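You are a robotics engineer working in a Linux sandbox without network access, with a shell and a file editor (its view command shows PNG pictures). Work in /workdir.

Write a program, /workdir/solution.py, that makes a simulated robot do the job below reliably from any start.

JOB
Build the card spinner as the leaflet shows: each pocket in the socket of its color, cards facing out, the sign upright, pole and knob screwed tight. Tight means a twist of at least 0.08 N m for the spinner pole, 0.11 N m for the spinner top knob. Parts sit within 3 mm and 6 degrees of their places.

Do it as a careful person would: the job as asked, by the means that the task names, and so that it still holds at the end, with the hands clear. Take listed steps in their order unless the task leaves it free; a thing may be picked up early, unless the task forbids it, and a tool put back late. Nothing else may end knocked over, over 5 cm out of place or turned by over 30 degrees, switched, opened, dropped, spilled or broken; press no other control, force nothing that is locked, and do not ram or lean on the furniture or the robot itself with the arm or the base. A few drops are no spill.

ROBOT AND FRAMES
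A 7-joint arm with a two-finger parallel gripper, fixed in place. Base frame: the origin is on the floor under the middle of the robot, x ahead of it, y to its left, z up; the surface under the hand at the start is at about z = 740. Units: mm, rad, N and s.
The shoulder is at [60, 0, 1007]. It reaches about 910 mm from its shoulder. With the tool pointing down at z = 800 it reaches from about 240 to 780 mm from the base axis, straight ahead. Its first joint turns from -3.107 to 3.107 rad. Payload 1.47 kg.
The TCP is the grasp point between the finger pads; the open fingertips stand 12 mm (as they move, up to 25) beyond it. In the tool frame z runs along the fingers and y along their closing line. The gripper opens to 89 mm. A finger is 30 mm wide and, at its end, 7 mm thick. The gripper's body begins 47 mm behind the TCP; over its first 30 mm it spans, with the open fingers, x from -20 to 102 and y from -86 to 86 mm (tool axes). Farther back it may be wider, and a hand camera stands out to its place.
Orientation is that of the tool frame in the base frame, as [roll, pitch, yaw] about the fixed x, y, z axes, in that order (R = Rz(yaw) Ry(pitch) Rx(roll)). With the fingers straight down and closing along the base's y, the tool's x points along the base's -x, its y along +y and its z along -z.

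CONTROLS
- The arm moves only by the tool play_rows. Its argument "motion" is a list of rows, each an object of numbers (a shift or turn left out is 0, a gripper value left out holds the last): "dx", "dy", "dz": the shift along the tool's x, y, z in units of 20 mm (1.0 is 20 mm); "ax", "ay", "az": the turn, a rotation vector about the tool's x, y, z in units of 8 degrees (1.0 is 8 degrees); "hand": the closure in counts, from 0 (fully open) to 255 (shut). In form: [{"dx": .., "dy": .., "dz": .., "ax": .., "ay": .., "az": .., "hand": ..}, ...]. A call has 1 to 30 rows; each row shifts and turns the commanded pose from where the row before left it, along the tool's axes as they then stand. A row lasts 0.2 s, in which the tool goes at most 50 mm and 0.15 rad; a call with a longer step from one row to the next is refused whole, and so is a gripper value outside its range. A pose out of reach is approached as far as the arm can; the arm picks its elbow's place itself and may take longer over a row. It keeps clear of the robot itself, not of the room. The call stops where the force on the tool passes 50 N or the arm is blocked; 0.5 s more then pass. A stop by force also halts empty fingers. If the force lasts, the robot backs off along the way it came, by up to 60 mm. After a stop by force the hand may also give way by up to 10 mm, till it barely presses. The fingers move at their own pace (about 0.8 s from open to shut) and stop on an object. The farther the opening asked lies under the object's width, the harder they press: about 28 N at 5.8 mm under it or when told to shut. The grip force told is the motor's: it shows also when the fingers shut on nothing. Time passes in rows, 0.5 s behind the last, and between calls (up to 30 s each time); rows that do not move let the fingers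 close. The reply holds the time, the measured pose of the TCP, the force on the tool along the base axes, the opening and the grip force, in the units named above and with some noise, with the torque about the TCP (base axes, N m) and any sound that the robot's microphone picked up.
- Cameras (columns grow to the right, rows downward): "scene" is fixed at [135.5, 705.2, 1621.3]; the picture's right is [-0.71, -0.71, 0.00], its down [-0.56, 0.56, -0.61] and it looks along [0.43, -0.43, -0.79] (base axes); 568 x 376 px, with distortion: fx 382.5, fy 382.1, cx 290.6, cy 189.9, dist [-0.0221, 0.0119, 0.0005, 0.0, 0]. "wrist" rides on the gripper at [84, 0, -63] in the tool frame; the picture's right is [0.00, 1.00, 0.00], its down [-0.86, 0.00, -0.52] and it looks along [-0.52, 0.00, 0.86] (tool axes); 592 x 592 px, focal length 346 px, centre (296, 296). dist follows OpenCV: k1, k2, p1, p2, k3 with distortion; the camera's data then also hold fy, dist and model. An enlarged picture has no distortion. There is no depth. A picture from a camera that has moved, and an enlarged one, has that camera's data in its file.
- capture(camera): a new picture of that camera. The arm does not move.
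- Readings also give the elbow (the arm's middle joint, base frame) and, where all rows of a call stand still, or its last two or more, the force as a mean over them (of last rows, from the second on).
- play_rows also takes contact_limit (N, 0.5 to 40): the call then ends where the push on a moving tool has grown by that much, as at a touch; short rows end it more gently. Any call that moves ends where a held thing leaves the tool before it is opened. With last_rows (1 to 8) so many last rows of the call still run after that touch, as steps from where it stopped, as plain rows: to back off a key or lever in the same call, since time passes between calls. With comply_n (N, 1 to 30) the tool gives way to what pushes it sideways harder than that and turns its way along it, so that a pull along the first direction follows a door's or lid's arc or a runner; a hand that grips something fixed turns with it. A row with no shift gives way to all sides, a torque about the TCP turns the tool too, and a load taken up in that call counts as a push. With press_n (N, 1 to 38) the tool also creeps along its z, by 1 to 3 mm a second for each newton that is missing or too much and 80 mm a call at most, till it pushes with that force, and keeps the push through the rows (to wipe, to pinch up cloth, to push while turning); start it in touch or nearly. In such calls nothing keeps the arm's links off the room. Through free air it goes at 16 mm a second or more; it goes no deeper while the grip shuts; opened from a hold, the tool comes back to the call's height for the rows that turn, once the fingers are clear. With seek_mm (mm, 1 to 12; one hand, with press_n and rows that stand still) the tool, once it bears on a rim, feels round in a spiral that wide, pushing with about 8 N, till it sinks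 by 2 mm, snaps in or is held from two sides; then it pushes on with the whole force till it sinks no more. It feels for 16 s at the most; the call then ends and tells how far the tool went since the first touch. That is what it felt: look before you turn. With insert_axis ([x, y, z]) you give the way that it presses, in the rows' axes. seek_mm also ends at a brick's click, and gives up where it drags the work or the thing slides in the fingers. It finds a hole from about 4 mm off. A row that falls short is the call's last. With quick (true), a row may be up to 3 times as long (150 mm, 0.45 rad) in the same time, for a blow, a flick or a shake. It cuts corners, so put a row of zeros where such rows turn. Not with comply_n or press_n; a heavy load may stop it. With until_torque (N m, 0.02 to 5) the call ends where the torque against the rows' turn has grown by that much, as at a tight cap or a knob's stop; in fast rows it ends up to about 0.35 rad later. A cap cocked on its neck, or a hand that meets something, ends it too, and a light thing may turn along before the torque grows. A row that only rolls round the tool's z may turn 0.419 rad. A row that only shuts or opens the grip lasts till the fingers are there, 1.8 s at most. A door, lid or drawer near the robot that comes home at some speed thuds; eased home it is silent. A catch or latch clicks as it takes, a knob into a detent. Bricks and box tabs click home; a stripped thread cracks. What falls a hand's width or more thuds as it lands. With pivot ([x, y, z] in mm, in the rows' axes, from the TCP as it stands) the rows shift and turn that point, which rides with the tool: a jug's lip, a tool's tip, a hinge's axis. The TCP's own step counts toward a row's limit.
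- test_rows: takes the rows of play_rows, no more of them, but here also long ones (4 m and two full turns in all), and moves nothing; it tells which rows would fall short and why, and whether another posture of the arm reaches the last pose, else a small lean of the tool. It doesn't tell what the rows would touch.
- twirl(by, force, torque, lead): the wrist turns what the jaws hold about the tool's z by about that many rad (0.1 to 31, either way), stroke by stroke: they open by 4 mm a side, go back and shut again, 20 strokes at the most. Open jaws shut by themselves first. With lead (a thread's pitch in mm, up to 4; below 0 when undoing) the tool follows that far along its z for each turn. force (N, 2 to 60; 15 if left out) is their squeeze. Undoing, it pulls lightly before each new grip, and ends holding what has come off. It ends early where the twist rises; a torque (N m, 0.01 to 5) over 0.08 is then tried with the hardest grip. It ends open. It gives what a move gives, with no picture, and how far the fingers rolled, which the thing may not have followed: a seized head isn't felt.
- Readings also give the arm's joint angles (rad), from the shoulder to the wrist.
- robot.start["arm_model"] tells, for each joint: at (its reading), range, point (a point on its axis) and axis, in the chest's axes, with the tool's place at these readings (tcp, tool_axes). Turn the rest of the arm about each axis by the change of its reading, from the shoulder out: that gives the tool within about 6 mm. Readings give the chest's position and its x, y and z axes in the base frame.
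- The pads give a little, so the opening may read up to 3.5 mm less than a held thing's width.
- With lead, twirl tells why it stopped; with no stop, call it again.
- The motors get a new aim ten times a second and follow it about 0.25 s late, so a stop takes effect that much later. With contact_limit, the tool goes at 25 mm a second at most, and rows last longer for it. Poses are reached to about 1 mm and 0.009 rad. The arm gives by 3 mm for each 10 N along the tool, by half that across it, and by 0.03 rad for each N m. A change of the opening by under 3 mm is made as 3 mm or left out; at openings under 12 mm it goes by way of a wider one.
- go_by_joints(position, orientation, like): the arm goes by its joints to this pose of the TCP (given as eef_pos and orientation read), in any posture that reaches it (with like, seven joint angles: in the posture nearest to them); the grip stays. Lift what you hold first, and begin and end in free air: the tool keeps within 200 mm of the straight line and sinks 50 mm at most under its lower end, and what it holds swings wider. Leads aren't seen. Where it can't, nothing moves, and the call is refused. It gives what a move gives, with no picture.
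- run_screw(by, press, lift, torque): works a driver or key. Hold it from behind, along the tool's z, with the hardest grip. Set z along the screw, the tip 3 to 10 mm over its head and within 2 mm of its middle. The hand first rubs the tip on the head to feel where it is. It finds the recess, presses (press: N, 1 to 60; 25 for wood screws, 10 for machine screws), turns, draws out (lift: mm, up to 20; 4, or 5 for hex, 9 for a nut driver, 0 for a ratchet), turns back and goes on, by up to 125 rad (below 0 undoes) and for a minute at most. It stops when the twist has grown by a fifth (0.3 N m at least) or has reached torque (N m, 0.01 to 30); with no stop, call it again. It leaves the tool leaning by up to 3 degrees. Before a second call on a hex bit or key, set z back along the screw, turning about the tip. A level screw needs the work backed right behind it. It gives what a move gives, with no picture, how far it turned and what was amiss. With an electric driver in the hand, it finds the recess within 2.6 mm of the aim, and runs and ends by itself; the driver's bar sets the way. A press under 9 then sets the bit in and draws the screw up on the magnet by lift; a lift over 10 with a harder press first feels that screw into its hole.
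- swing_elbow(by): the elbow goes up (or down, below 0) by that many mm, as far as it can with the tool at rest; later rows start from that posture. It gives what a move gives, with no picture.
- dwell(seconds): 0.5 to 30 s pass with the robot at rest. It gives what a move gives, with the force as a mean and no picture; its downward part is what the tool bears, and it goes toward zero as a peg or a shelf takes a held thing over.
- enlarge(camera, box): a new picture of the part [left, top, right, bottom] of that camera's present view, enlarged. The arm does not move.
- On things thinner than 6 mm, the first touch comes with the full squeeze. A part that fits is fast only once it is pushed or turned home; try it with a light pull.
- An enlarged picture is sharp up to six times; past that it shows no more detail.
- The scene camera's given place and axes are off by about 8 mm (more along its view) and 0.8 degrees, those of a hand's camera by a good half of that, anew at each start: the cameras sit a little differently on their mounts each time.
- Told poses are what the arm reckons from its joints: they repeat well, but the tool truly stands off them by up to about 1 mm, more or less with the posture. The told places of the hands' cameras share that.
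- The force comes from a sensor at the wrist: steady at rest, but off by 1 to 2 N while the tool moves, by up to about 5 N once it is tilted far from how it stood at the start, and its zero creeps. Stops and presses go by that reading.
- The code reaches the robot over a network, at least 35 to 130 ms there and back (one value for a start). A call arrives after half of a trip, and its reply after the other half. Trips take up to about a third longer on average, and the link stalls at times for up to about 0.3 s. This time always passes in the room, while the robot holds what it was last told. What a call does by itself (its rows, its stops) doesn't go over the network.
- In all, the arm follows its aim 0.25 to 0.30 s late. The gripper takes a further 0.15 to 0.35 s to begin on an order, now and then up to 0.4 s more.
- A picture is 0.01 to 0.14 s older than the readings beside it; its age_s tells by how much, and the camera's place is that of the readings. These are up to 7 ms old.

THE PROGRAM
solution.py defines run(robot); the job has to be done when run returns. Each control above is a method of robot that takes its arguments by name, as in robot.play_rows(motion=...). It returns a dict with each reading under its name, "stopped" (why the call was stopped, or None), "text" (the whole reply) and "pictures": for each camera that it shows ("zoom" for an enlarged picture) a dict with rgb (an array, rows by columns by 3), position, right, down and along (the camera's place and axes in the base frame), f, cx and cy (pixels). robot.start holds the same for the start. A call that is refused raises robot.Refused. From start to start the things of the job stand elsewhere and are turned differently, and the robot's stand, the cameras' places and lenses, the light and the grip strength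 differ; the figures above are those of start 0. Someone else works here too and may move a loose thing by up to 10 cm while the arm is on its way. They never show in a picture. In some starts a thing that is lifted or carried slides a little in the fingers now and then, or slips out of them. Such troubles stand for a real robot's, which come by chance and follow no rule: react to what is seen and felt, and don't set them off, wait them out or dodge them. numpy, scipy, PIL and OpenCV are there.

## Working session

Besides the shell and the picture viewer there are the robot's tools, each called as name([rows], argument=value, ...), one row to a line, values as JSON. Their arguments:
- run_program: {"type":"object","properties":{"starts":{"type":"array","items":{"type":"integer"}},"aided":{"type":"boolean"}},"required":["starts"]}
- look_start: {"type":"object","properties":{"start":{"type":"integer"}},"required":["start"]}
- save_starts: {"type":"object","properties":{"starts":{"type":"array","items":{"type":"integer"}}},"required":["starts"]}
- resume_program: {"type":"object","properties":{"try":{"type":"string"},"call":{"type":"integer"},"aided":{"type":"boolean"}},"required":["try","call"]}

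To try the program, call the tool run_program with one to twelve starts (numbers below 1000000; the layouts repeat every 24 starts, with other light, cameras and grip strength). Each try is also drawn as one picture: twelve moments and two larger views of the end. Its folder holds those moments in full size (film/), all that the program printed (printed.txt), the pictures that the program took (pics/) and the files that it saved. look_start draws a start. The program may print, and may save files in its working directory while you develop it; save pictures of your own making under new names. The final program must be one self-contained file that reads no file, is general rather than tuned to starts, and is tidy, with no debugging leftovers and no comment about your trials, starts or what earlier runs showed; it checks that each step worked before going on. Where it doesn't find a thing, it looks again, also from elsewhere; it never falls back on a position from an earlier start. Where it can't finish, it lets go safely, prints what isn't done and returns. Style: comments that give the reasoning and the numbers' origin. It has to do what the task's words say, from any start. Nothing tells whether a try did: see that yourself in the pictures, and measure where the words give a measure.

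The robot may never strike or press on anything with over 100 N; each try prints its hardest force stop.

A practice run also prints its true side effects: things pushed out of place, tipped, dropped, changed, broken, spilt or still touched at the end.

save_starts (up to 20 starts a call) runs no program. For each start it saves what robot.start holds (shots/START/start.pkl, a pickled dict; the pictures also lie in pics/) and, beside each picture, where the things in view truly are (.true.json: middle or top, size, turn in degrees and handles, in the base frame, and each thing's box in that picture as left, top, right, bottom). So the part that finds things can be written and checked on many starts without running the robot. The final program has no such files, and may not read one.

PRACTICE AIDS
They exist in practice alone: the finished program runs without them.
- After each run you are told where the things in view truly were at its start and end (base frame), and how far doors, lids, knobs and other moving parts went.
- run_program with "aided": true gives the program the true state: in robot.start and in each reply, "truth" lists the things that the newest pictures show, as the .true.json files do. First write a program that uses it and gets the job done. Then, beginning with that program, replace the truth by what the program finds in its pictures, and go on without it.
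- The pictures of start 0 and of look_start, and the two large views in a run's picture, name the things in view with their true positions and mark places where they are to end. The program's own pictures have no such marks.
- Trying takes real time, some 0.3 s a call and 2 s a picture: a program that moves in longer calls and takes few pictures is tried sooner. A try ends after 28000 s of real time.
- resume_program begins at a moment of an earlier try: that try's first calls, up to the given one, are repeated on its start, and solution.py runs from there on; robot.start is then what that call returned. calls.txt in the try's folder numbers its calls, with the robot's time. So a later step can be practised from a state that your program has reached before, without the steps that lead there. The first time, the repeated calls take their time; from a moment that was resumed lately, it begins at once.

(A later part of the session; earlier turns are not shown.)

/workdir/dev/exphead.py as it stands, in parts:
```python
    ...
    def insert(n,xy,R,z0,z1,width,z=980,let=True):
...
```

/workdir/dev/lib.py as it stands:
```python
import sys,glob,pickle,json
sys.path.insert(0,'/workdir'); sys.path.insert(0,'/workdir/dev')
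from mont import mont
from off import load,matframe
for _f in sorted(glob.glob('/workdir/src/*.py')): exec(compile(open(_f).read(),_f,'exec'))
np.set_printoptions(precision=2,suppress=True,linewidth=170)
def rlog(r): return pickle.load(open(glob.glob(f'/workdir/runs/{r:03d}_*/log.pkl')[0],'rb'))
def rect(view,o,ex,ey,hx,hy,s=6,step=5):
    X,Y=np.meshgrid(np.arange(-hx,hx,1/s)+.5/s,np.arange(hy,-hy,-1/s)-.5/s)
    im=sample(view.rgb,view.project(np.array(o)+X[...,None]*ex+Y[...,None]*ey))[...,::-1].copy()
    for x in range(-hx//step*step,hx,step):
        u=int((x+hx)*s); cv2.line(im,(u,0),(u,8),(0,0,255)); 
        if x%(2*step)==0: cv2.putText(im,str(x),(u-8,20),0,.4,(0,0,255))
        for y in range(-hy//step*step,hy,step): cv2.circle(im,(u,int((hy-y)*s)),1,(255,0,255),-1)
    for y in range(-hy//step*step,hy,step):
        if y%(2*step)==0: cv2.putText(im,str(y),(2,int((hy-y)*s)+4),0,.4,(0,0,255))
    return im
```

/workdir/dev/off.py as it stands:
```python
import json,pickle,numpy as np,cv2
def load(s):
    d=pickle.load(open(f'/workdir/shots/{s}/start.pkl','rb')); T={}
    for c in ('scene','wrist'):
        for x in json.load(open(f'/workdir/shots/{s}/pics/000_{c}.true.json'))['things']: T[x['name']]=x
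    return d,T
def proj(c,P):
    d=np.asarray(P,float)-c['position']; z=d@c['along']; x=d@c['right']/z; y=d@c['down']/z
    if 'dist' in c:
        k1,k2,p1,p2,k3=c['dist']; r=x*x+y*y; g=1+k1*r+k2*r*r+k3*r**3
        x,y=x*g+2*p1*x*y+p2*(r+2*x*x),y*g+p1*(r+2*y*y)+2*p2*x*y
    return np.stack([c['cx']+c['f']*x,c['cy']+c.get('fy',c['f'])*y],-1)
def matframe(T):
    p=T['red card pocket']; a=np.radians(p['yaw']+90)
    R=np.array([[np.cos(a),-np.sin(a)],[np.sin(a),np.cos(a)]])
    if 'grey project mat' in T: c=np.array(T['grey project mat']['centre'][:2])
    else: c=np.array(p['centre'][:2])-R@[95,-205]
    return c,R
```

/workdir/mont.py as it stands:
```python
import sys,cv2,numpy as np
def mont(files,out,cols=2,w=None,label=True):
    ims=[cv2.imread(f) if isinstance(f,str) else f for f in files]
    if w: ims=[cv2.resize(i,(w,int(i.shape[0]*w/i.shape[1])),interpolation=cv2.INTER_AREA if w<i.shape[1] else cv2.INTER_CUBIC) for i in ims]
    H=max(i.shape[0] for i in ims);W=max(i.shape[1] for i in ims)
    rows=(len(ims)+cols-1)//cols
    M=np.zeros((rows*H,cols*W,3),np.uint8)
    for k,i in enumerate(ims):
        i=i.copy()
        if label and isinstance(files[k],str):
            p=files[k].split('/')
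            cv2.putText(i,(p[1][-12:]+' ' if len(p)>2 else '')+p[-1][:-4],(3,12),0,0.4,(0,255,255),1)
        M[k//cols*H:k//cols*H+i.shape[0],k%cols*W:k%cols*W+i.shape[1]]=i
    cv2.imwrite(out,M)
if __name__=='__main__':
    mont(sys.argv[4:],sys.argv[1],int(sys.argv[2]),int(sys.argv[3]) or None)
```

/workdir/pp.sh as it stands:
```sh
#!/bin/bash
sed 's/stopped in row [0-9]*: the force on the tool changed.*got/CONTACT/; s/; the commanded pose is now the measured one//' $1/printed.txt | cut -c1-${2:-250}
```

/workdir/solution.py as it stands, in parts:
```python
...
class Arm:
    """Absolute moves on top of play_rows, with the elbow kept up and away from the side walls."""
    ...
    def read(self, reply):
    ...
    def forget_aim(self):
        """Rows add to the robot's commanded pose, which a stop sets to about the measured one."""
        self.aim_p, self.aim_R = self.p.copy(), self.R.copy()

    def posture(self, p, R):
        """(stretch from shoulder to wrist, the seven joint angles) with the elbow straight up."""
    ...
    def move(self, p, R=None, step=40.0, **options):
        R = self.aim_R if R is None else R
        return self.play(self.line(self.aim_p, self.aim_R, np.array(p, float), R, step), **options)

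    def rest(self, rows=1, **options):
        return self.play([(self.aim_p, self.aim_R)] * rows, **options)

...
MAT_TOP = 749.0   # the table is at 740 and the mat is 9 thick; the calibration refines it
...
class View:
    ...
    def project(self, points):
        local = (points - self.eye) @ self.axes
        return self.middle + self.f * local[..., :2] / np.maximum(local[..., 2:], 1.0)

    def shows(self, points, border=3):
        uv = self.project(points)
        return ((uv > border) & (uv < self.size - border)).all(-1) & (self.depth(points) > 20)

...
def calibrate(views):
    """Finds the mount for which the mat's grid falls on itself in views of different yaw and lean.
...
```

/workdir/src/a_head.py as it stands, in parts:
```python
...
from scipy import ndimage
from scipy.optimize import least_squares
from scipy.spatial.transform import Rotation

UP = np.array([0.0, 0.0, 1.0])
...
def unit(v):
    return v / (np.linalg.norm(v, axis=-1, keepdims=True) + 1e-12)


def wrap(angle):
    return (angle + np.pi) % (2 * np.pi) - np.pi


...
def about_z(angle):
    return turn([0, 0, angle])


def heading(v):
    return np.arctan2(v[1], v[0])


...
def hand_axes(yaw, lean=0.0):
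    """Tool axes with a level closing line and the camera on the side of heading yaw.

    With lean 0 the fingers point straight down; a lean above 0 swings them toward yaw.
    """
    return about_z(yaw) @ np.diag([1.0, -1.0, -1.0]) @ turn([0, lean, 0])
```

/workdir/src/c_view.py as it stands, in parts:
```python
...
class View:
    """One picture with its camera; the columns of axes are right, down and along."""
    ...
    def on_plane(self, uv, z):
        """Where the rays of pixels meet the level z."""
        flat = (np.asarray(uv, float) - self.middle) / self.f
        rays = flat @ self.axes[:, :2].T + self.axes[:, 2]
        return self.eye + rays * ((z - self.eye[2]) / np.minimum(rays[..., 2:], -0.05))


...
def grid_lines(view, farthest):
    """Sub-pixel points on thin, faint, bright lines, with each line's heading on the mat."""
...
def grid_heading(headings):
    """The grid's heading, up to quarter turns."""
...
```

View /workdir/start0/pics/000_scene.png

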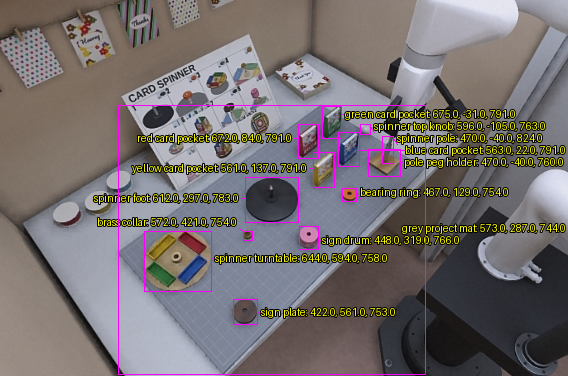

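View /workdir/start0/pics/000_wrist.png

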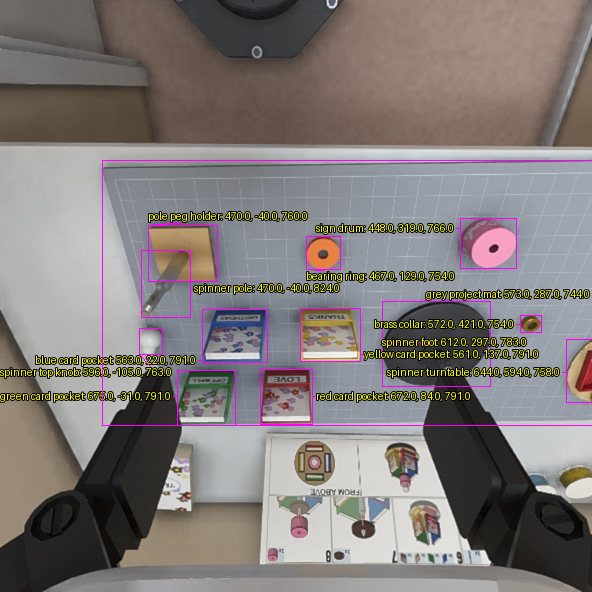

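```bash
cd /workdir && python3 -c "
import sys; sys.path.insert(0,'dev')
from lib import *
for s in range(24):
    d,T=load(s); c,R=matframe(T); sh=np.array(d['chest position'])+[60,0,0]
    f=lambda n:(('%4.0f,%4.0f'%tuple(R.T@(np.array(T[n]['centre'][:2])-c)))+'(%3.0f)'%np.linalg.norm(np.array(T[n]['centre'][:2])-sh[:2])) if n in T else '      --      '
    print('%2d'%s,'c%4.0f,%4.0f a%4.0f'%(*c,np.degrees(np.arctan2(R[1,0],R[0,0]))),'shz%.0f'%sh[2],'sh',np.round(R.T@(sh[:2]-c)),'F',f('spinner foot'),'T',f('spinner turntable'),'R',f('bearing ring'),'C',f('brass collar'),'P',f('sign plate'),'D',f('sign drum'),'K',f('spinner top knob'), 'tcp',np.round(d['eef_pos']))
"
python3 mont.py tmp/m.png 4 480 $(for s in 1 2 3 4 5 6 7 9 11 13 18 21; do echo shots/$s/pics/000_scene.png; done)
```

```text
 0 c 573, 287 a   1 shz1007 sh [-518. -278.] F   39,   9(627) T   76, 306(833) R -109,-156(427) C    1, 134(663) P -146, 277(667) D -124,  34(502) K   16,-392(546) tcp [ 389.   98. 1070.]
 1 c 630, 258 a   0 shz1007 sh [-570. -258.] F  -34,  13(601) T   79, 241(819) R -194,-186(383) C -204,  14(456) P -185, 192(592) D   35,-304(607) K  -46,-342(531) tcp [ 409.  343. 1055.]
 2 c 359, 381 a  46 shz1007 sh [-482.  -50.] F  -21, -24(461) T  113, 241(662) R -117, 223(456) C  -80, 363(576) P -187,  58(314) D  168,-115(653) K -178,-288(387) tcp [ 380.  264. 1060.]
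 3 c 628, 221 a   0 shz1007 sh [-568. -221.] F   38,  13(650) T   73, 321(840) R -181,  36(465) C -178, 341(684) P -105, 258(666) D -147, -56(452) K -122,  84(540) tcp [ 494. -202.  994.]
 4 c 572, 310 a   0 shz1007 sh [-512. -310.] F   92,  -4(677) T  117, 203(812) R -168,  65(509) C -139,  -7(481) P  -86, 347(783) D -118, 169(620) K  -47,-421(478) tcp [ 456.   77. 1046.]
 5 c 568, 170 a  -1 shz1007 sh [-505. -179.] F   55,  64(610) T   48, 314(740) R -146,  84(444) C   76, 197(691) P -189, 317(588) D -152,-117(358) K  153,-182(657) tcp [ 236.  319. 1093.]
 6 c 579, 189 a  -1 shz1007 sh [-515. -198.] F   20, -18(564) T   36, 309(749) R -202, 108(438) C -165,  15(410) P -114, 197(563) D -162,-410(411) K  133,-131(651) tcp [ 388.  -56. 1088.]
 7 c 516, 297 a   0 shz1007 sh [-456. -297.] F  110, -28(627) T   45, 280(764) R -168,  -8(408) C -104,  -2(459) P -154, 347(711) D   23,-380(486) K -163, -74(368) tcp [ 533.  -17. 1026.]
 8 c 616, 163 a  -1 shz1007 sh [-553. -172.] F  -95,   3(490) T   81, 226(749) R   86,  68(683) C -133, 150(529) P -183, 252(563) D  143, -44(708) K  134,-233(689) tcp [ 417.  -48. 1104.]
 9 c 571, 151 a   1 shz1007 sh [-513. -142.] F    0,   0(533) T   41, 272(692) R -115,  48(441) C -188,  33(369) P -140, 246(539) D -164,-235(362) K -162,-131(351) tcp [ 472.   55. 1095.]
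10 c 632, 230 a   0 shz1007 sh [-572. -230.] F   -7,  24(619) T   59, 291(818) R -188,  86(497) C -205, 170(543) P -120, 210(631) D  143,  63(773) K -182,-164(395) tcp [ 398. -141. 1051.]
11 c 521, 221 a   1 shz1007 sh [-465. -213.] F  125,  23(635) T   37, 299(717) R -190,-152(282) C   38, 173(634) P -127, 126(479) D   14,-411(518) K -137,   0(391) tcp [ 358.  141. 1102.]
12 c 613, 180 a   0 shz1007 sh [-553. -180.] F  -16, -20(560) T   76, 237(755) R -125,  92(507) C -192, 258(568) P -141, 347(669) D  176,-116(732) K  -85,-137(470) tcp [ 303.  322. 1013.]
13 c 573, 239 a  -1 shz1007 sh [-508. -248.] F   -8, 118(620) T   46, 309(786) R  -81,-184(432) C -184, -90(361) P -164, 360(698) D -155,  10(437) K   28,-392(556) tcp [ 385.  -72. 1104.]
14 c 566, 220 a  -1 shz1007 sh [-502. -229.] F    0,   0(552) T   37, 328(774) R -196,-114(327) C -144, 191(551) P -116, 316(667) D  121,-109(634) K  188,-137(695) tcp [ 282.  374. 1098.]
15 c 512, 151 a   0 shz1007 sh [-452. -151.] F   59,   8(535) T   42, 290(662) R -100, 388(644) C -117, -33(355) P -150, 181(449) D   23,-383(528) K -137,  41(369) tcp [ 442.  298. 1045.]
16 c 573, 189 a  -2 shz1007 sh [-506. -207.] F   -1,  -0(546) T   52, 238(713) R -172,   2(394) C  150,  11(692) P -134, 385(700) D   12,-341(535) K  -61,-239(447) tcp [ 431. -169. 1017.]
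17 c 573, 307 a  -1 shz1007 sh [-507. -316.] F -141,   5(487) T   76, 212(786) R   40,-106(586) C   30,  66(659) P -196, 309(698) D   36,-276(545) K   16, -31(595) tcp [ 395.   24. 1104.]
18 c 519, 179 a  -1 shz1007 sh [-456. -187.] F -136,  19(380) T   66, 193(645) R  156,  40(653) C -180, -95(290) P -139, 263(550) D  -82,-197(374) K   38,-187(494) tcp [ 387.  -64. 1075.]
19 c 628, 233 a   0 shz1007 sh [-568. -233.] F    0,   0(614) T   66, 269(809) R  -84, 380(781) C -173, -45(437) P -169, 296(663) D  -64,-230(504) K -177,-293(396) tcp [ 467.  258. 1000.]
20 c 522, 260 a   0 shz1007 sh [-462. -260.] F  -46, -11(485) T  119, 280(793) R   94, -59(591) C  163, 117(730) P -136, 294(643) D  -14, 116(585) K -174,-379(312) tcp [ 395.  241. 1049.]
21 c 614, 159 a   0 shz1007 sh [-554. -159.] F  135,   6(709) T   91, 223(750) R -165,  65(449) C -193, 347(622) P  -85,  22(503) D   60,-128(615) K   38,-366(627) tcp [ 292.  301. 1066.]
22 c 579, 295 a  -1 shz1007 sh [-514. -304.] F    0,   0(597) T  -18, 351(821) R -174, 241(642) C -151, -17(463) P -158,  53(504) D  145, -40(709) K  147,-229(665) tcp [ 415.  336. 1081.]
23 c 578, 340 a   0 shz1007 sh [-518. -340.] F    0,   0(620) T   23, 334(864) R   14, 194(754) C -126, -59(483) P -192, 173(608) D   12,-373(531) K -196,-352(322) tcp [ 406.  347. 1026.]
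```

View /workdir/tmp/m.png

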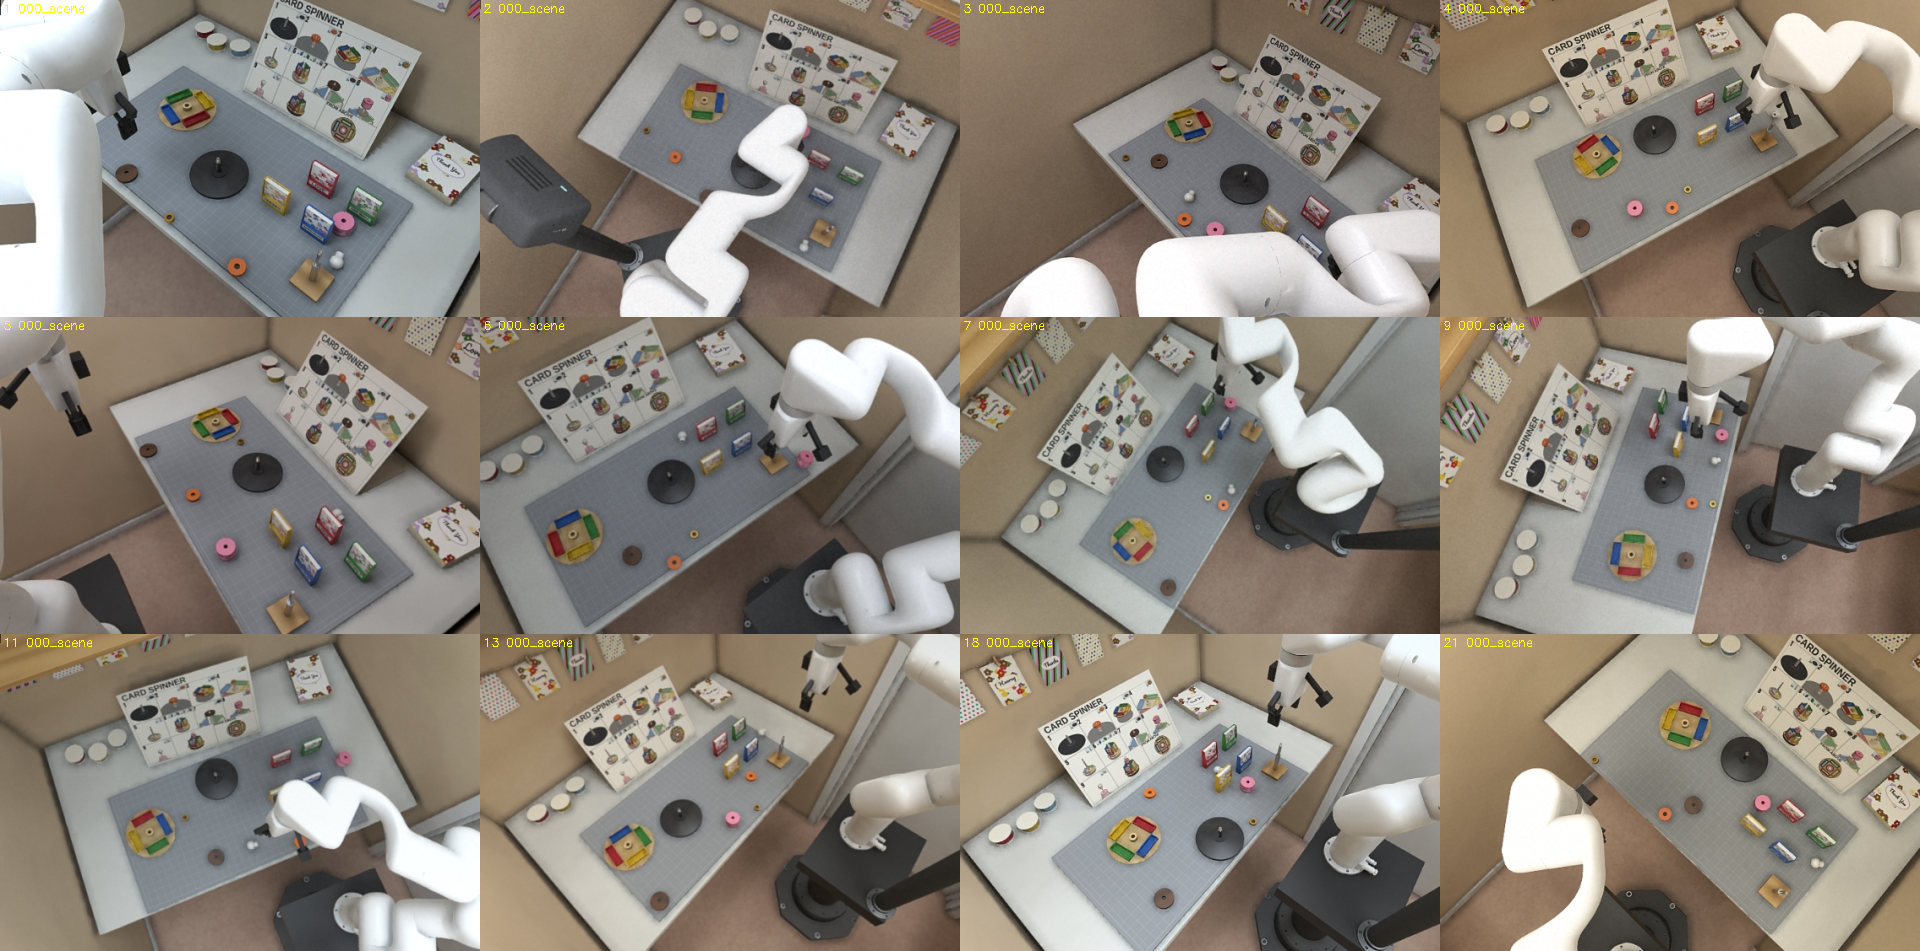

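```bash
cd /workdir && cat > dev/t4.py <<'E'
from lib import *
ims=[]
for s in range(24):
    d,T=load(s); c,R=matframe(T)
    v=View(d['pictures']['wrist']); uv,h=grid_lines(v,900); a=grid_heading(h); ok=abs(wrap(4*(h-a)))<.3
    at=v.on_plane(uv[ok],749)[:,:2]; m=(at-c)@R
    print(s,len(uv),ok.sum(),'ang %.1f %.1f'%(np.degrees(a),np.degrees(np.arctan2(R[1,0],R[0,0]))),np.median(m,0),'inside %.2f'%np.mean((abs(m)<[215,405]).all(1)), d['orientation'])
    im=v.rgb[...,::-1].copy()
    for u in uv[ok].astype(int): im[min(u[1],591),min(u[0],591)]=(0,0,255)
    ims.append(im)
mont(ims,'tmp/m.png',6,320)
E
python3 dev/t4.py
```

```text
0 6274 4018 ang 0.2 1.0 [-92.81 -76.41] inside 0.91 [3.142, 0.0, -3.14]
1 7115 5170 ang -0.3 0.0 [-102.85   70.94] inside 0.91 [3.142, 0.0, 3.142]
2 8041 5281 ang -44.1 46.0 [-57.12 -71.22] inside 0.93 [-3.141, 0.0, -3.14]
3 4285 2984 ang 0.1 0.0 [-122.65 -259.59] inside 0.88 [3.141, -0.002, -3.141]
4 7216 5313 ang 0.3 0.0 [ -94.99 -122.05] inside 0.94 [3.141, -0.002, 3.14]
5 5556 2359 ang -0.1 -1.0 [-94.47  95.31] inside 0.83 [-3.141, 0.0, 3.142]
6 5821 2782 ang -0.6 -1.0 [-141.46 -126.68] inside 0.78 [3.142, 0.0, -3.142]
7 5178 2321 ang -0.4 0.0 [ -31.36 -213.4 ] inside 0.94 [3.14, 0.0, 3.14]
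8 5433 3159 ang -0.5 -1.0 [ -99.27 -105.71] inside 0.92 [-3.14, 0.002, 3.141]
9 8039 5970 ang 0.1 1.0 [-67.27 -46.66] inside 0.95 [3.141, 0.0, 3.138]
10 4104 1448 ang -0.0 0.0 [-125.05 -249.48] inside 0.87 [-3.142, 0.0, -3.142]
11 7133 3226 ang -0.1 1.0 [-117.62  -30.18] inside 0.93 [3.14, 0.0, 3.14]
12 4700 2943 ang 0.2 0.0 [-139.38  103.74] inside 0.91 [3.141, 0.0, -3.141]
13 5777 2439 ang -0.9 -1.0 [ -95.53 -159.33] inside 0.90 [-3.141, 0.002, 3.14]
14 5095 3087 ang -0.5 -1.0 [-103.86  108.41] inside 0.90 [3.141, 0.0, -3.141]
15 8157 4267 ang 0.2 0.0 [-95.35 101.72] inside 0.98 [-3.14, -0.002, 3.141]
16 5766 2247 ang -0.7 -2.0 [-121.83 -216.1 ] inside 0.91 [3.141, 0.0, 3.141]
17 5131 2490 ang -0.0 -1.0 [-100.64 -191.83] inside 0.86 [3.141, 0.0, -3.141]
18 5734 2560 ang -0.4 -1.0 [ -78.13 -148.25] inside 0.94 [-3.142, 0.0, 3.142]
19 9362 7576 ang -0.0 0.0 [-98.86  57.76] inside 0.89 [-3.142, 0.0, 3.141]
20 6738 2566 ang 0.0 0.0 [-116.86   38.77] inside 0.90 [-3.141, 0.0, 3.141]
21 4772 2373 ang 0.0 0.0 [-122.75   91.69] inside 0.89 [3.138, 0.002, 3.141]
22 7998 5436 ang -0.5 -1.0 [-114.67   72.64] inside 0.89 [3.141, 0.0, 3.14]
23 8038 4968 ang -0.2 0.0 [-115.4    24.84] inside 0.91 [3.142, 0.0, -3.141]
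```

View /workdir/tmp/m.png

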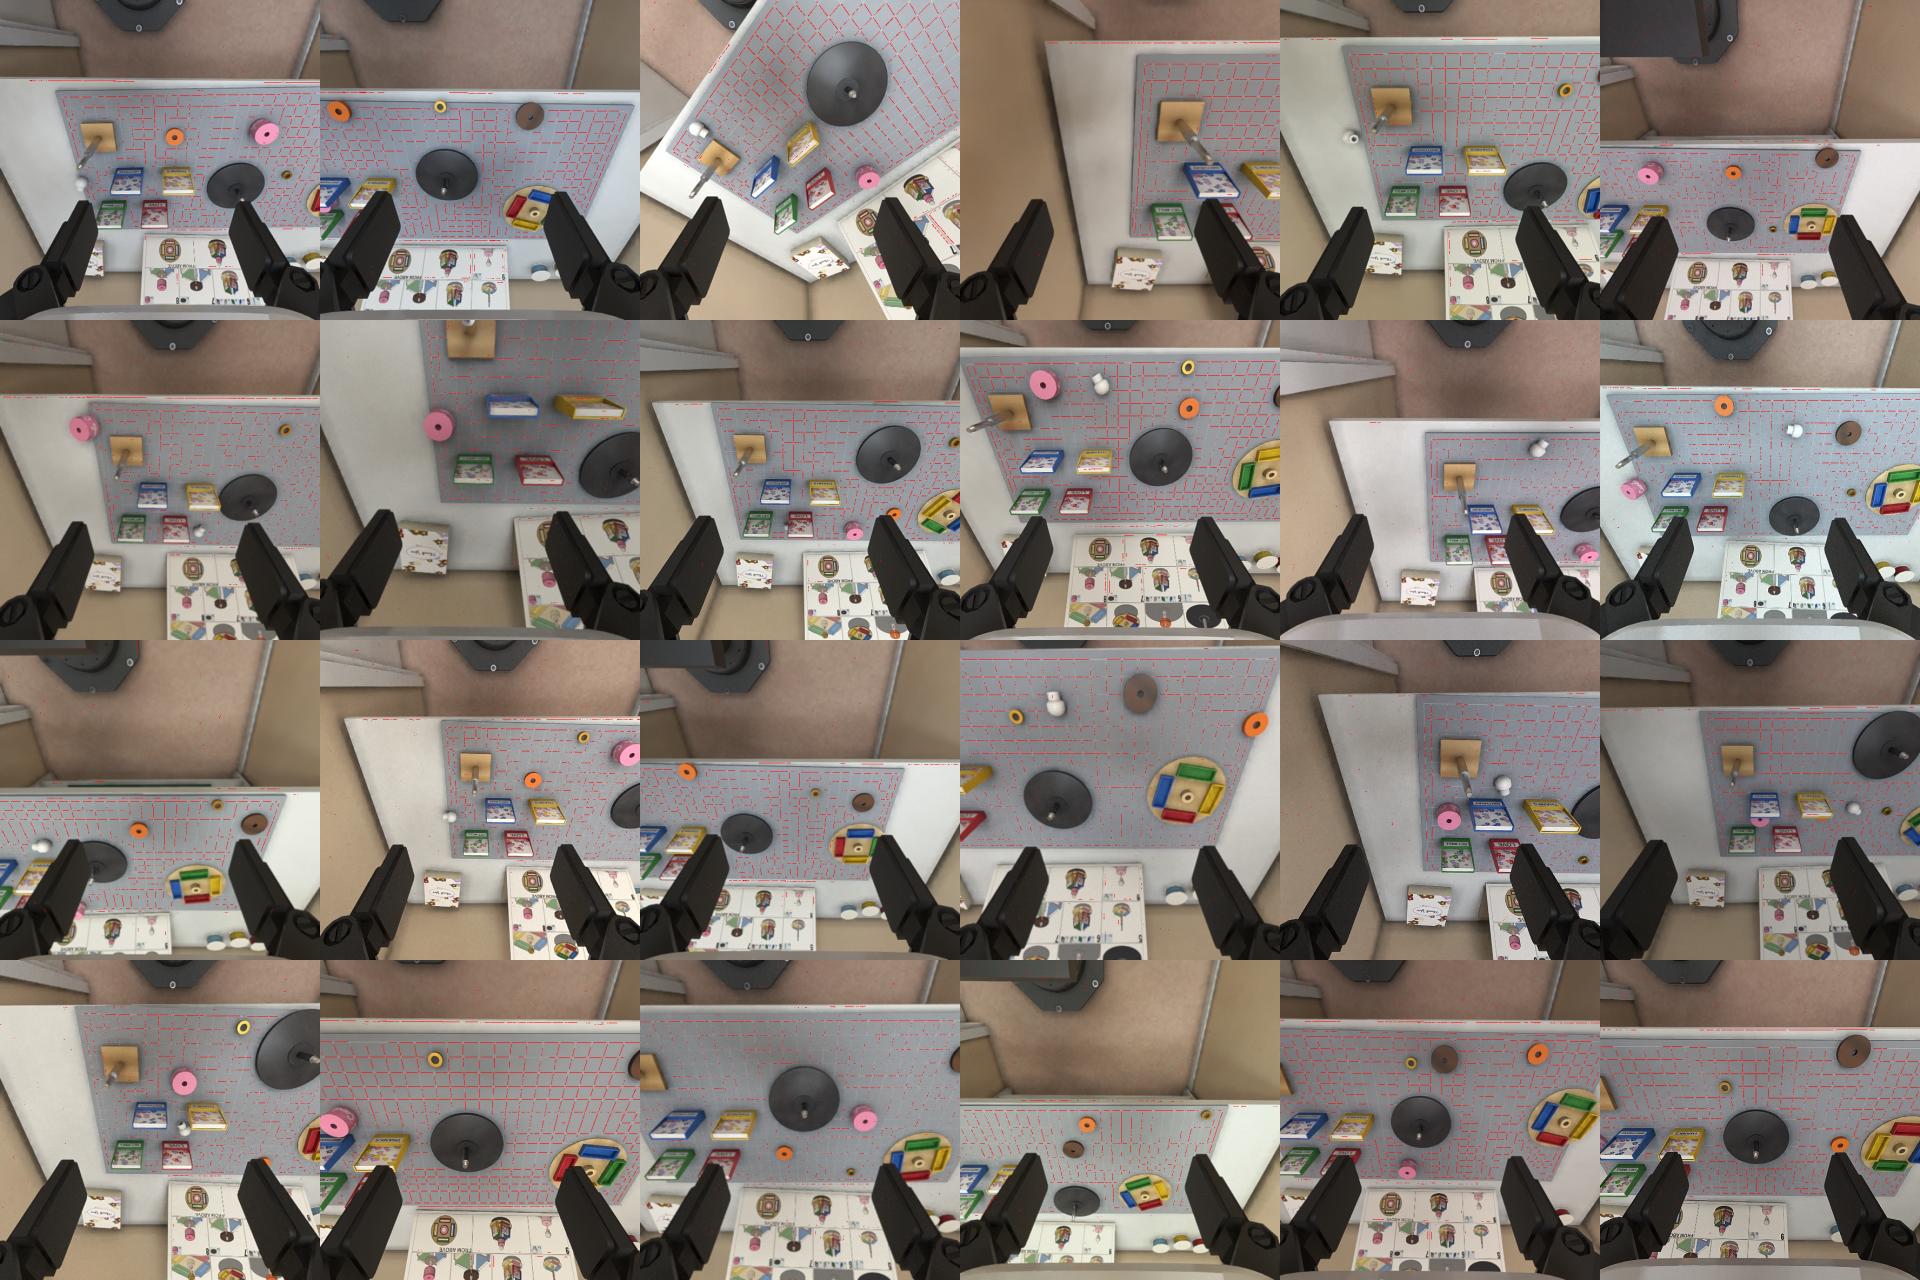

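```bash
cd /workdir && df -h . | tail -1; du -sh runs/*; ls runs/008_start15 runs/008_start15/pics | head -30; head -12 runs/008_start15/calls.txt | cut -c1-200; cat runs/008_start15/pics/$(ls runs/008_start15/pics | grep json | head -1); nproc; free -g
```

```text
/dev/vda        252G  1.8G   80G   3% /
7.7M	runs/003_start0
83M	runs/004_start0
34M	runs/005_start0
77M	runs/006_start15
22M	runs/007_start15
104M	runs/008_start15
runs/008_start15:
calls.txt
film
film.png
log.pkl
pics
printed.txt
solution.py

runs/008_start15/pics:
237_wrist.json
237_wrist.png
238_zoom.json
238_zoom.png
249_wrist.json
249_wrist.png
250_zoom.json
250_zoom.png
254_wrist.json
254_wrist.png
255_zoom.json
255_zoom.png
269_wrist.json
269_wrist.png
270_zoom.json
270_zoom.png
278_wrist.json
278_wrist.png
279_zoom.json
279_zoom.png
1 1.6 s play_rows
2 5.3 s go_by_joints
3 6.5 s play_rows
4 6.5 s capture
5 11.5 s play_rows
6 11.6 s capture
7 18.2 s play_rows
8 21.6 s play_rows
9 21.6 s capture
10 26.9 s play_rows
11 26.9 s capture
12 29.3 s play_rows
{"position": [406.6, 2.5, 948.0], "right": [0.0005, 1.0, -0.0013], "down": [0.8562, 0.0002, 0.5167], "along": [0.5167, -0.0014, -0.8562], "f": 346.3, "cx": 296.0, "cy": 296.0, "age_s": 0.028}2
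               total        used        free      shared  buff/cache   available
Mem:               3           0           3           0           0           3
Swap:              0           0           0
```

```bash
cd /workdir && python3 -c "
import sys; sys.path.insert(0,'dev')
from lib import *
L=rlog(6)+rlog(8)
L=[e for e in L if 'w' in e and e['tag'] not in('cal','twirl')]
ims=[]
for e in L:
    im=e['w']['rgb'][...,::-1].copy(); cv2.putText(im,e['tag'],(5,25),0,.9,(0,255,255),2); ims.append(im)
print(len(ims)); mont(ims[:48],'tmp/m.png',8,245)
"
```

```text
50
```

View /workdir/tmp/m.png

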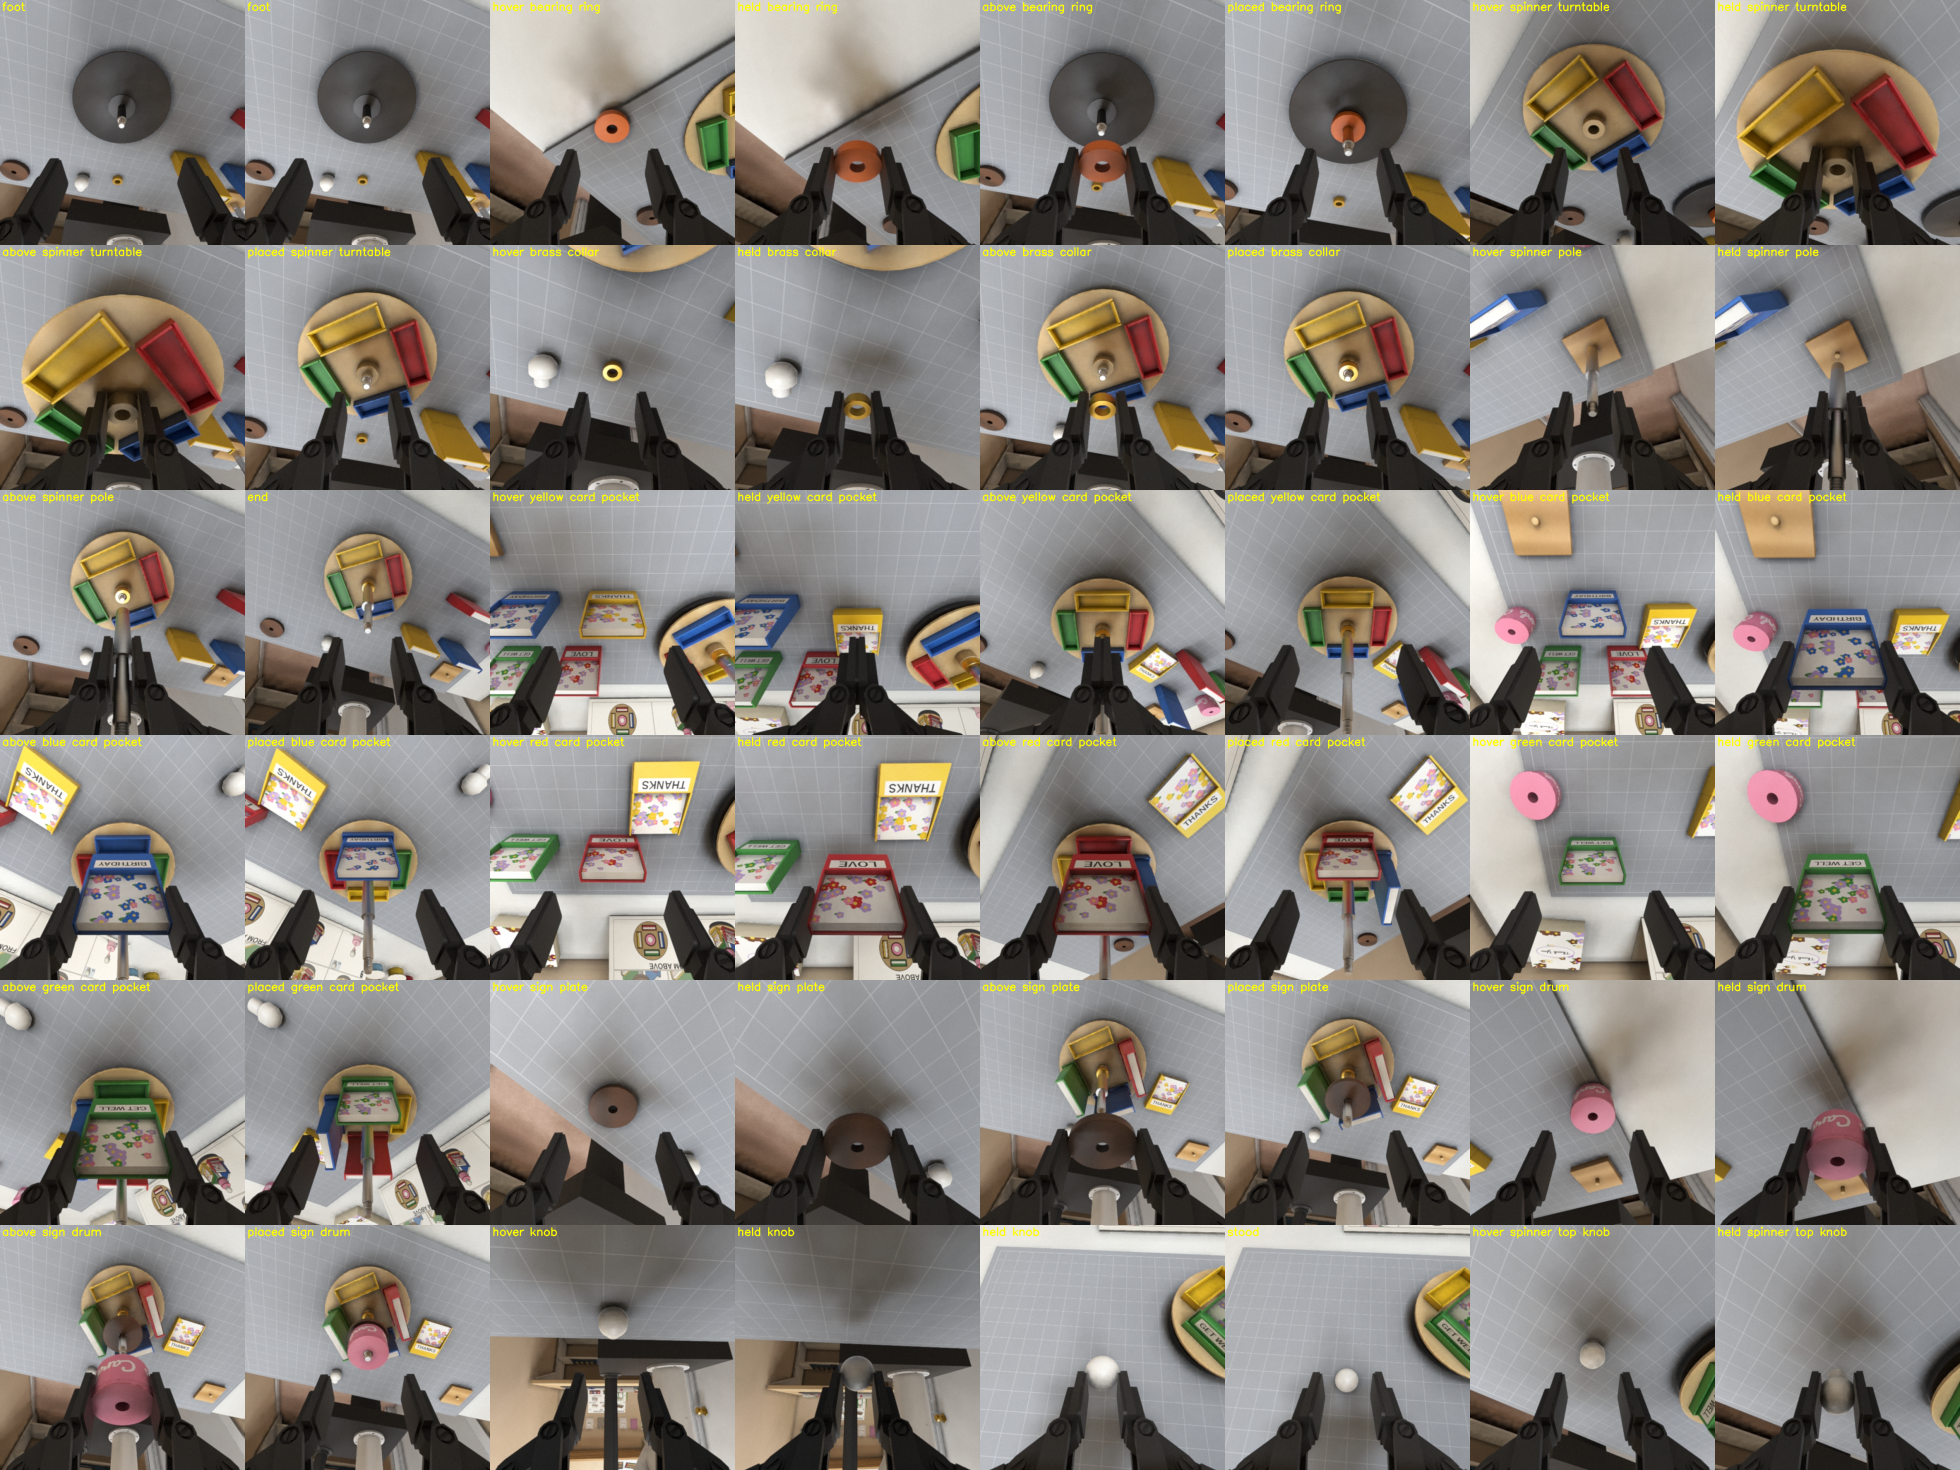

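```bash
cd /workdir && bash pp.sh runs/008_start15 200 | grep -n -i -A8 "^reach" | head -20; python3 -c "
import sys; sys.path.insert(0,'dev')
from lib import *
L=rlog(7)
ims=[e['z']['rgb'][...,::-1] for e in L if e['tag']=='grip']
print([(e['o'],e['R'][:,0]) for e in L if e['tag']=='grip'])
mont(ims,'tmp/m.png',2,700)
"
```

```text
44:reach (np.float64(469.093484561126), array([0.4 , 0.54, 0.  , 1.93, 0.22, 1.35, 0.21]))
45-   q [ 1.22  0.68 -0.98  1.87  0.59  1.67 -0.11] want [0.4  0.42 0.   1.91 0.21 1.49 0.24] elbow [171.0, 178.8, 1216.7]
46-down [388.6 200.2 790.7] F [-1.7  2.   1.7] Tq [0.02, -0.19, 0.27] o 43.7 0.1 t 614.8 ["CONTACT"]
47-shut [388.5 200.3 790.4] F [-1.7  1.4  3. ] Tq [0.07, -0.37, 0.23] o 26.0 28.1 t 617.2 ['mean force: [-1.65, 1.5, 2.98]']
48-(np.float64(375.0144730861369), array([ 0.83,  0.36,  0.  ,  2.32, -1.95,  0.61,  2.57]))
49-[ 1.47  0.26 -0.69  2.35 -1.71  0.41  2.37]
50-stand 781.6 [456.2 328.1 782.9] F [ 0.  -0.6  0.4] Tq [0.01, 0.05, 0.05] o 26.0 27.8 t 628.1 ["CONTACT"]
51-{'name': 'spinner top knob', 'centre': [482.0, 331.0, 766.0], 'size': [28.0, 28.0, 35.0], 'yaw': 150.0, 'tilt': 0, 'foot_top_z': [749.0, 784.0]}
52-   q [ 1.08  0.41 -0.45  1.93  0.24  0.85 -0.17] want [0.67 0.37 0.   1.94 0.   0.83 0.  ] elbow [155.9, 131.0, 1255.8]
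[(88.7, array([ 0.78, -0.62,  0.  ])), (29.4, array([ 0.78, -0.62,  0.  ])), (29.4, array([0.62, 0.78, 0.  ])), (88.3, array([0.62, 0.78, 0.  ]))]
```

View /workdir/tmp/m.png

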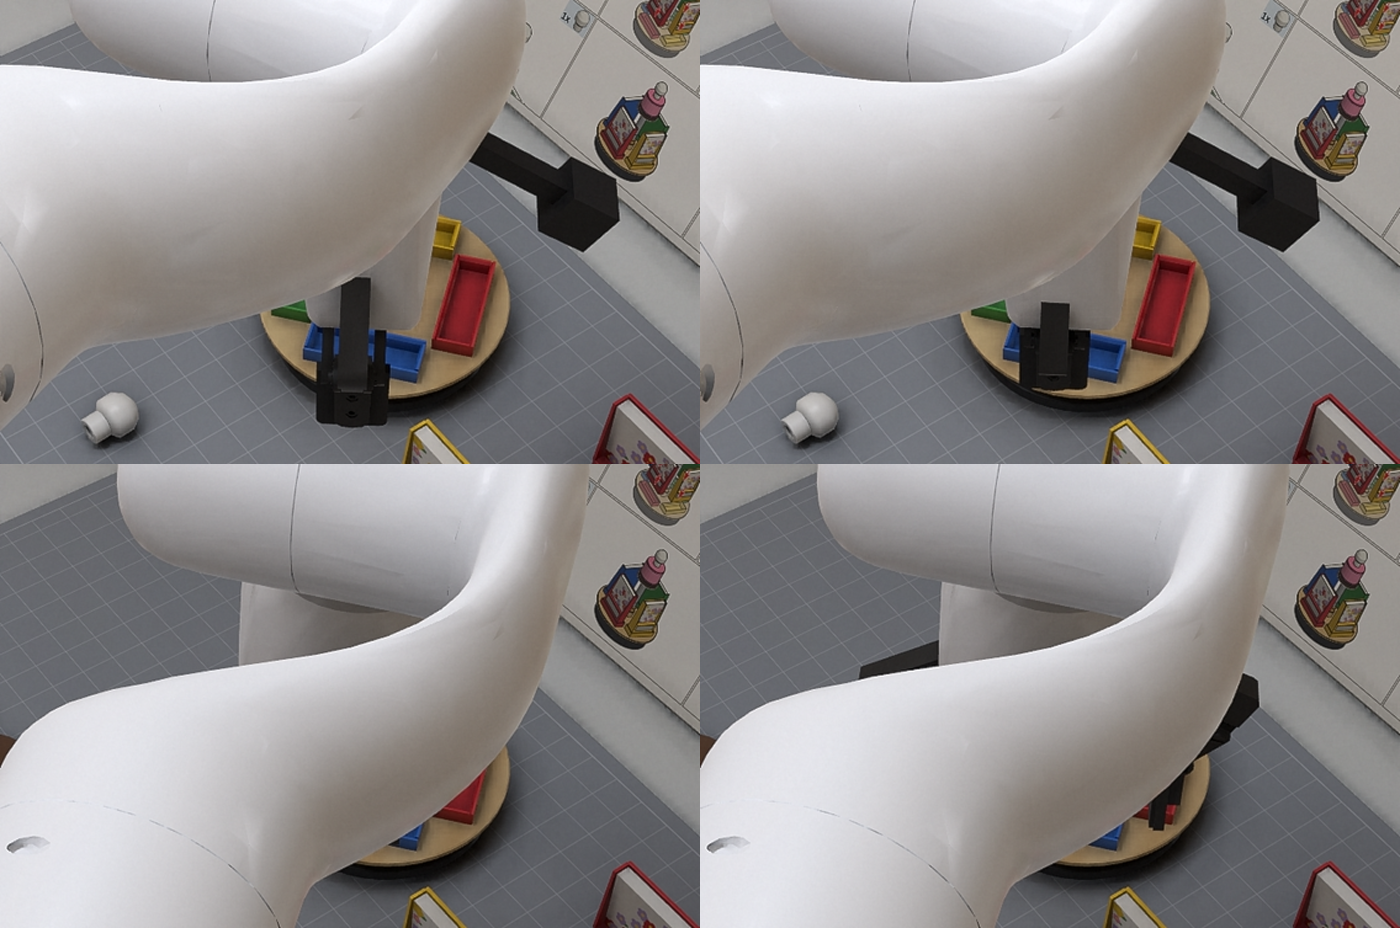

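```bash
cd /workdir && python3 - <<'E'
import re
p='src/a_head.py'; s=open(p).read()
s=s.replace("from scipy.optimize import least_squares\n","from scipy.optimize import least_squares\nfrom scipy.spatial import ConvexHull\n")
open(p,'w').write(s)
E
cat > dev/tail.py <<'E'


# ================= development logger
import pickle, time as _time, traceback
np.set_printoptions(precision=2, suppress=True, linewidth=170)
LOG = []
class _Proxy:
    def __init__(s, r):
        s._r = r; s.start = r.start; s.Refused = r.Refused; s._keep('start', {}, r.start, True)
    def _keep(s, name, kw, reply, full=False):
        e = dict(reply)
        if e.get('pictures') and not full:
            e['pictures'] = {c: {k: v for k, v in p.items() if k != 'rgb'} for c, p in e['pictures'].items()}
        LOG.append((name, kw, e))
    def __getattr__(s, name):
        f = getattr(s._r, name)
        def call(**kw):
            try:
                reply = f(**kw)
            except s.Refused as e:
                print('   REFUSED', name, e); raise
            s._keep(name, kw, reply); return reply
        return call
_run = run
def run(robot):
    t = _time.time(); c = _time.process_time()
    try: _run(_Proxy(robot))
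    except Exception: traceback.print_exc(file=__import__('sys').stdout)
    finally:
        pickle.dump(LOG, open('log.pkl', 'wb')); print('calls', len(LOG), 'real %.0f cpu %.0f' % (_time.time() - t, _time.process_time() - c), 'sim', LOG[-1][2].get('time'))
E
cat > dev/exp4.py <<'E'

MAT_HALF = np.array([210.0, 400.0])
def find_mat(views):
    lines = [grid_lines(view, 700) for view in views]
    angle = grid_heading(np.concatenate([headings for _, headings in lines]))
    cell, half = 10.0, 130
    hits = np.zeros((2, 2 * half, 2 * half), bool)
    ticks = (np.arange(2 * half) - half + 0.5) * cell
    cells = np.stack(np.meshgrid(ticks, ticks, [MAT_TOP], indexing="ij"), -1)[:, :, 0] @ about_z(angle).T
    seen = np.zeros(cells.shape[:2], bool)
    for view, (uv, headings) in zip(views, lines):
        keep = abs(wrap(4 * (headings - angle))) < 0.4
        index = (view.on_plane(uv[keep], MAT_TOP) @ about_z(angle) / cell + half).astype(int)
        hits[(abs(np.cos(headings[keep] - angle)) > 0.7).astype(int), index[:, 0], index[:, 1]] = True
        seen |= view.shows(cells) & (view.project(cells)[..., 1] < 370) & (np.linalg.norm(cells - view.eye, axis=-1) < 600)
    near = [ndimage.maximum_filter(h, 7) for h in hits]
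    on = ndimage.minimum_filter(ndimage.maximum_filter(hits.any(0) & near[0] & near[1], 5), 5)
    votes = np.where(on, 1.0, -0.2 * seen)
    boxes = [ndimage.uniform_filter(votes, size) for size in ((41, 79), (79, 41))]
    quarter = int(boxes[1].max() > boxes[0].max())
    middle = cells[boxes[quarter] > 0.99 * boxes[quarter].max()].mean(0)
    axes = about_z(angle + quarter * np.pi / 2)
    return middle, axes if axes[:, 0] @ middle > 0 else axes @ about_z(np.pi)

def run(robot):
    a = Arm(robot)
    def out(p): return heading(p - a.shoulder)
    views = []
    def look():
        r = robot.capture(camera='wrist'); a.read(r); views.append(View(r['pictures']['wrist']))
    def pulled(p, R):
        p = p.copy()
        while a.posture(p, R)[0] > 635: p -= 5 * unit((p - a.shoulder) * [1, 1, 0])
        return p
    v0 = View(robot.start['pictures']['wrist'])
    c, M = find_mat([v0]); print('mat', c, heading(M[:, 0]))
    home = c + M @ [-130, 0, 300]; R = hand_axes(out(home), 0.3)
    a.move(home)
    a.read(robot.go_by_joints(position=home.tolist(), orientation=Rotation.from_matrix(R).as_euler('xyz').tolist(), like=a.posture(home, R)[1].tolist())); a.forget_aim()
    print(a.joints, a.posture(home, R)[1], a.reply['stopped'])
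    def overview(x, y, h):
        eye = c + M @ [x, y, h]; R = hand_axes(out(eye) + 0.6 * wrap(heading(M[:, 0]) - out(eye)), 0.54)
        a.move(pulled(eye - R @ [84, 0, -63], R), R); a.rest(); look(); print(a.joints, a.posture(a.p, a.R)[1], a.reply['elbow'], a.reply['stopped'])
    overview(-100, 0, 390)
    c, M = find_mat([v0] + views); print('mat', c, heading(M[:, 0]))
    overview(-100, -260, 390); overview(-100, 260, 390)
    spot = c + M @ [-110, 60, 175]
    for y, l in ((2, 0), (0, -.4), (-2, 0), (0, .4)):
        a.move(spot, hand_axes(out(spot) + y, l)); a.rest(); look()
    print(a.joints, a.posture(a.p, a.R)[1], a.reply['elbow'])
    print('cal', calibrate(views), 'near only', calibrate(views[3:]))
    c, M = find_mat(views); print('mat', c, heading(M[:, 0]))
E
cat > dev/t5.py <<'E'
from lib import *
exec(open('/workdir/dev/exp4.py').read())
for s in range(24):
    d,T=load(s); c,R=matframe(T)
    m,M=find_mat([View(d['pictures']['wrist'])]); print(s,(m[:2]-c)@R,np.degrees(heading(M[:,0])).round(1))
E
python3 dev/t5.py; cat src/*.py dev/exp4.py dev/tail.py > solution.py
```

```text
0 [-9.1   4.46] 0.2
1 [-3.67  8.9 ] -0.3
2 [ 1.55 -7.3 ] 45.9
3 [ -22.92 -205.11] 90.1
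4 [-10.78   4.8 ] 0.2
5 [-2.89 19.93] -0.0
6 [-51.19  -1.65] -0.6
7 [-200.46 -198.71] 89.7
8 [-21.63  -9.2 ] -0.5
9 [ 3.61 -4.85] 0.1
10 [ -71.17 -194.44] 90.1
11 [-90.51 -12.54] -0.0
12 [1.33 2.28] 0.2
13 [ -50.93 -177.68] 89.1
14 [-15.54  20.41] -0.5
15 [ 2.35 11.07] 0.2
16 [ -60.   -340.01] -0.7
17 [-79.82 -18.79] -0.0
18 [-15.97 -19.3 ] -0.5
19 [-8.14 62.08] -0.0
20 [-48.17 -23.96] 0.0
21 [-25.87   8.38] 0.1
22 [-21.87  30.11] -0.5
23 [-44.88  33.81] -0.2
```

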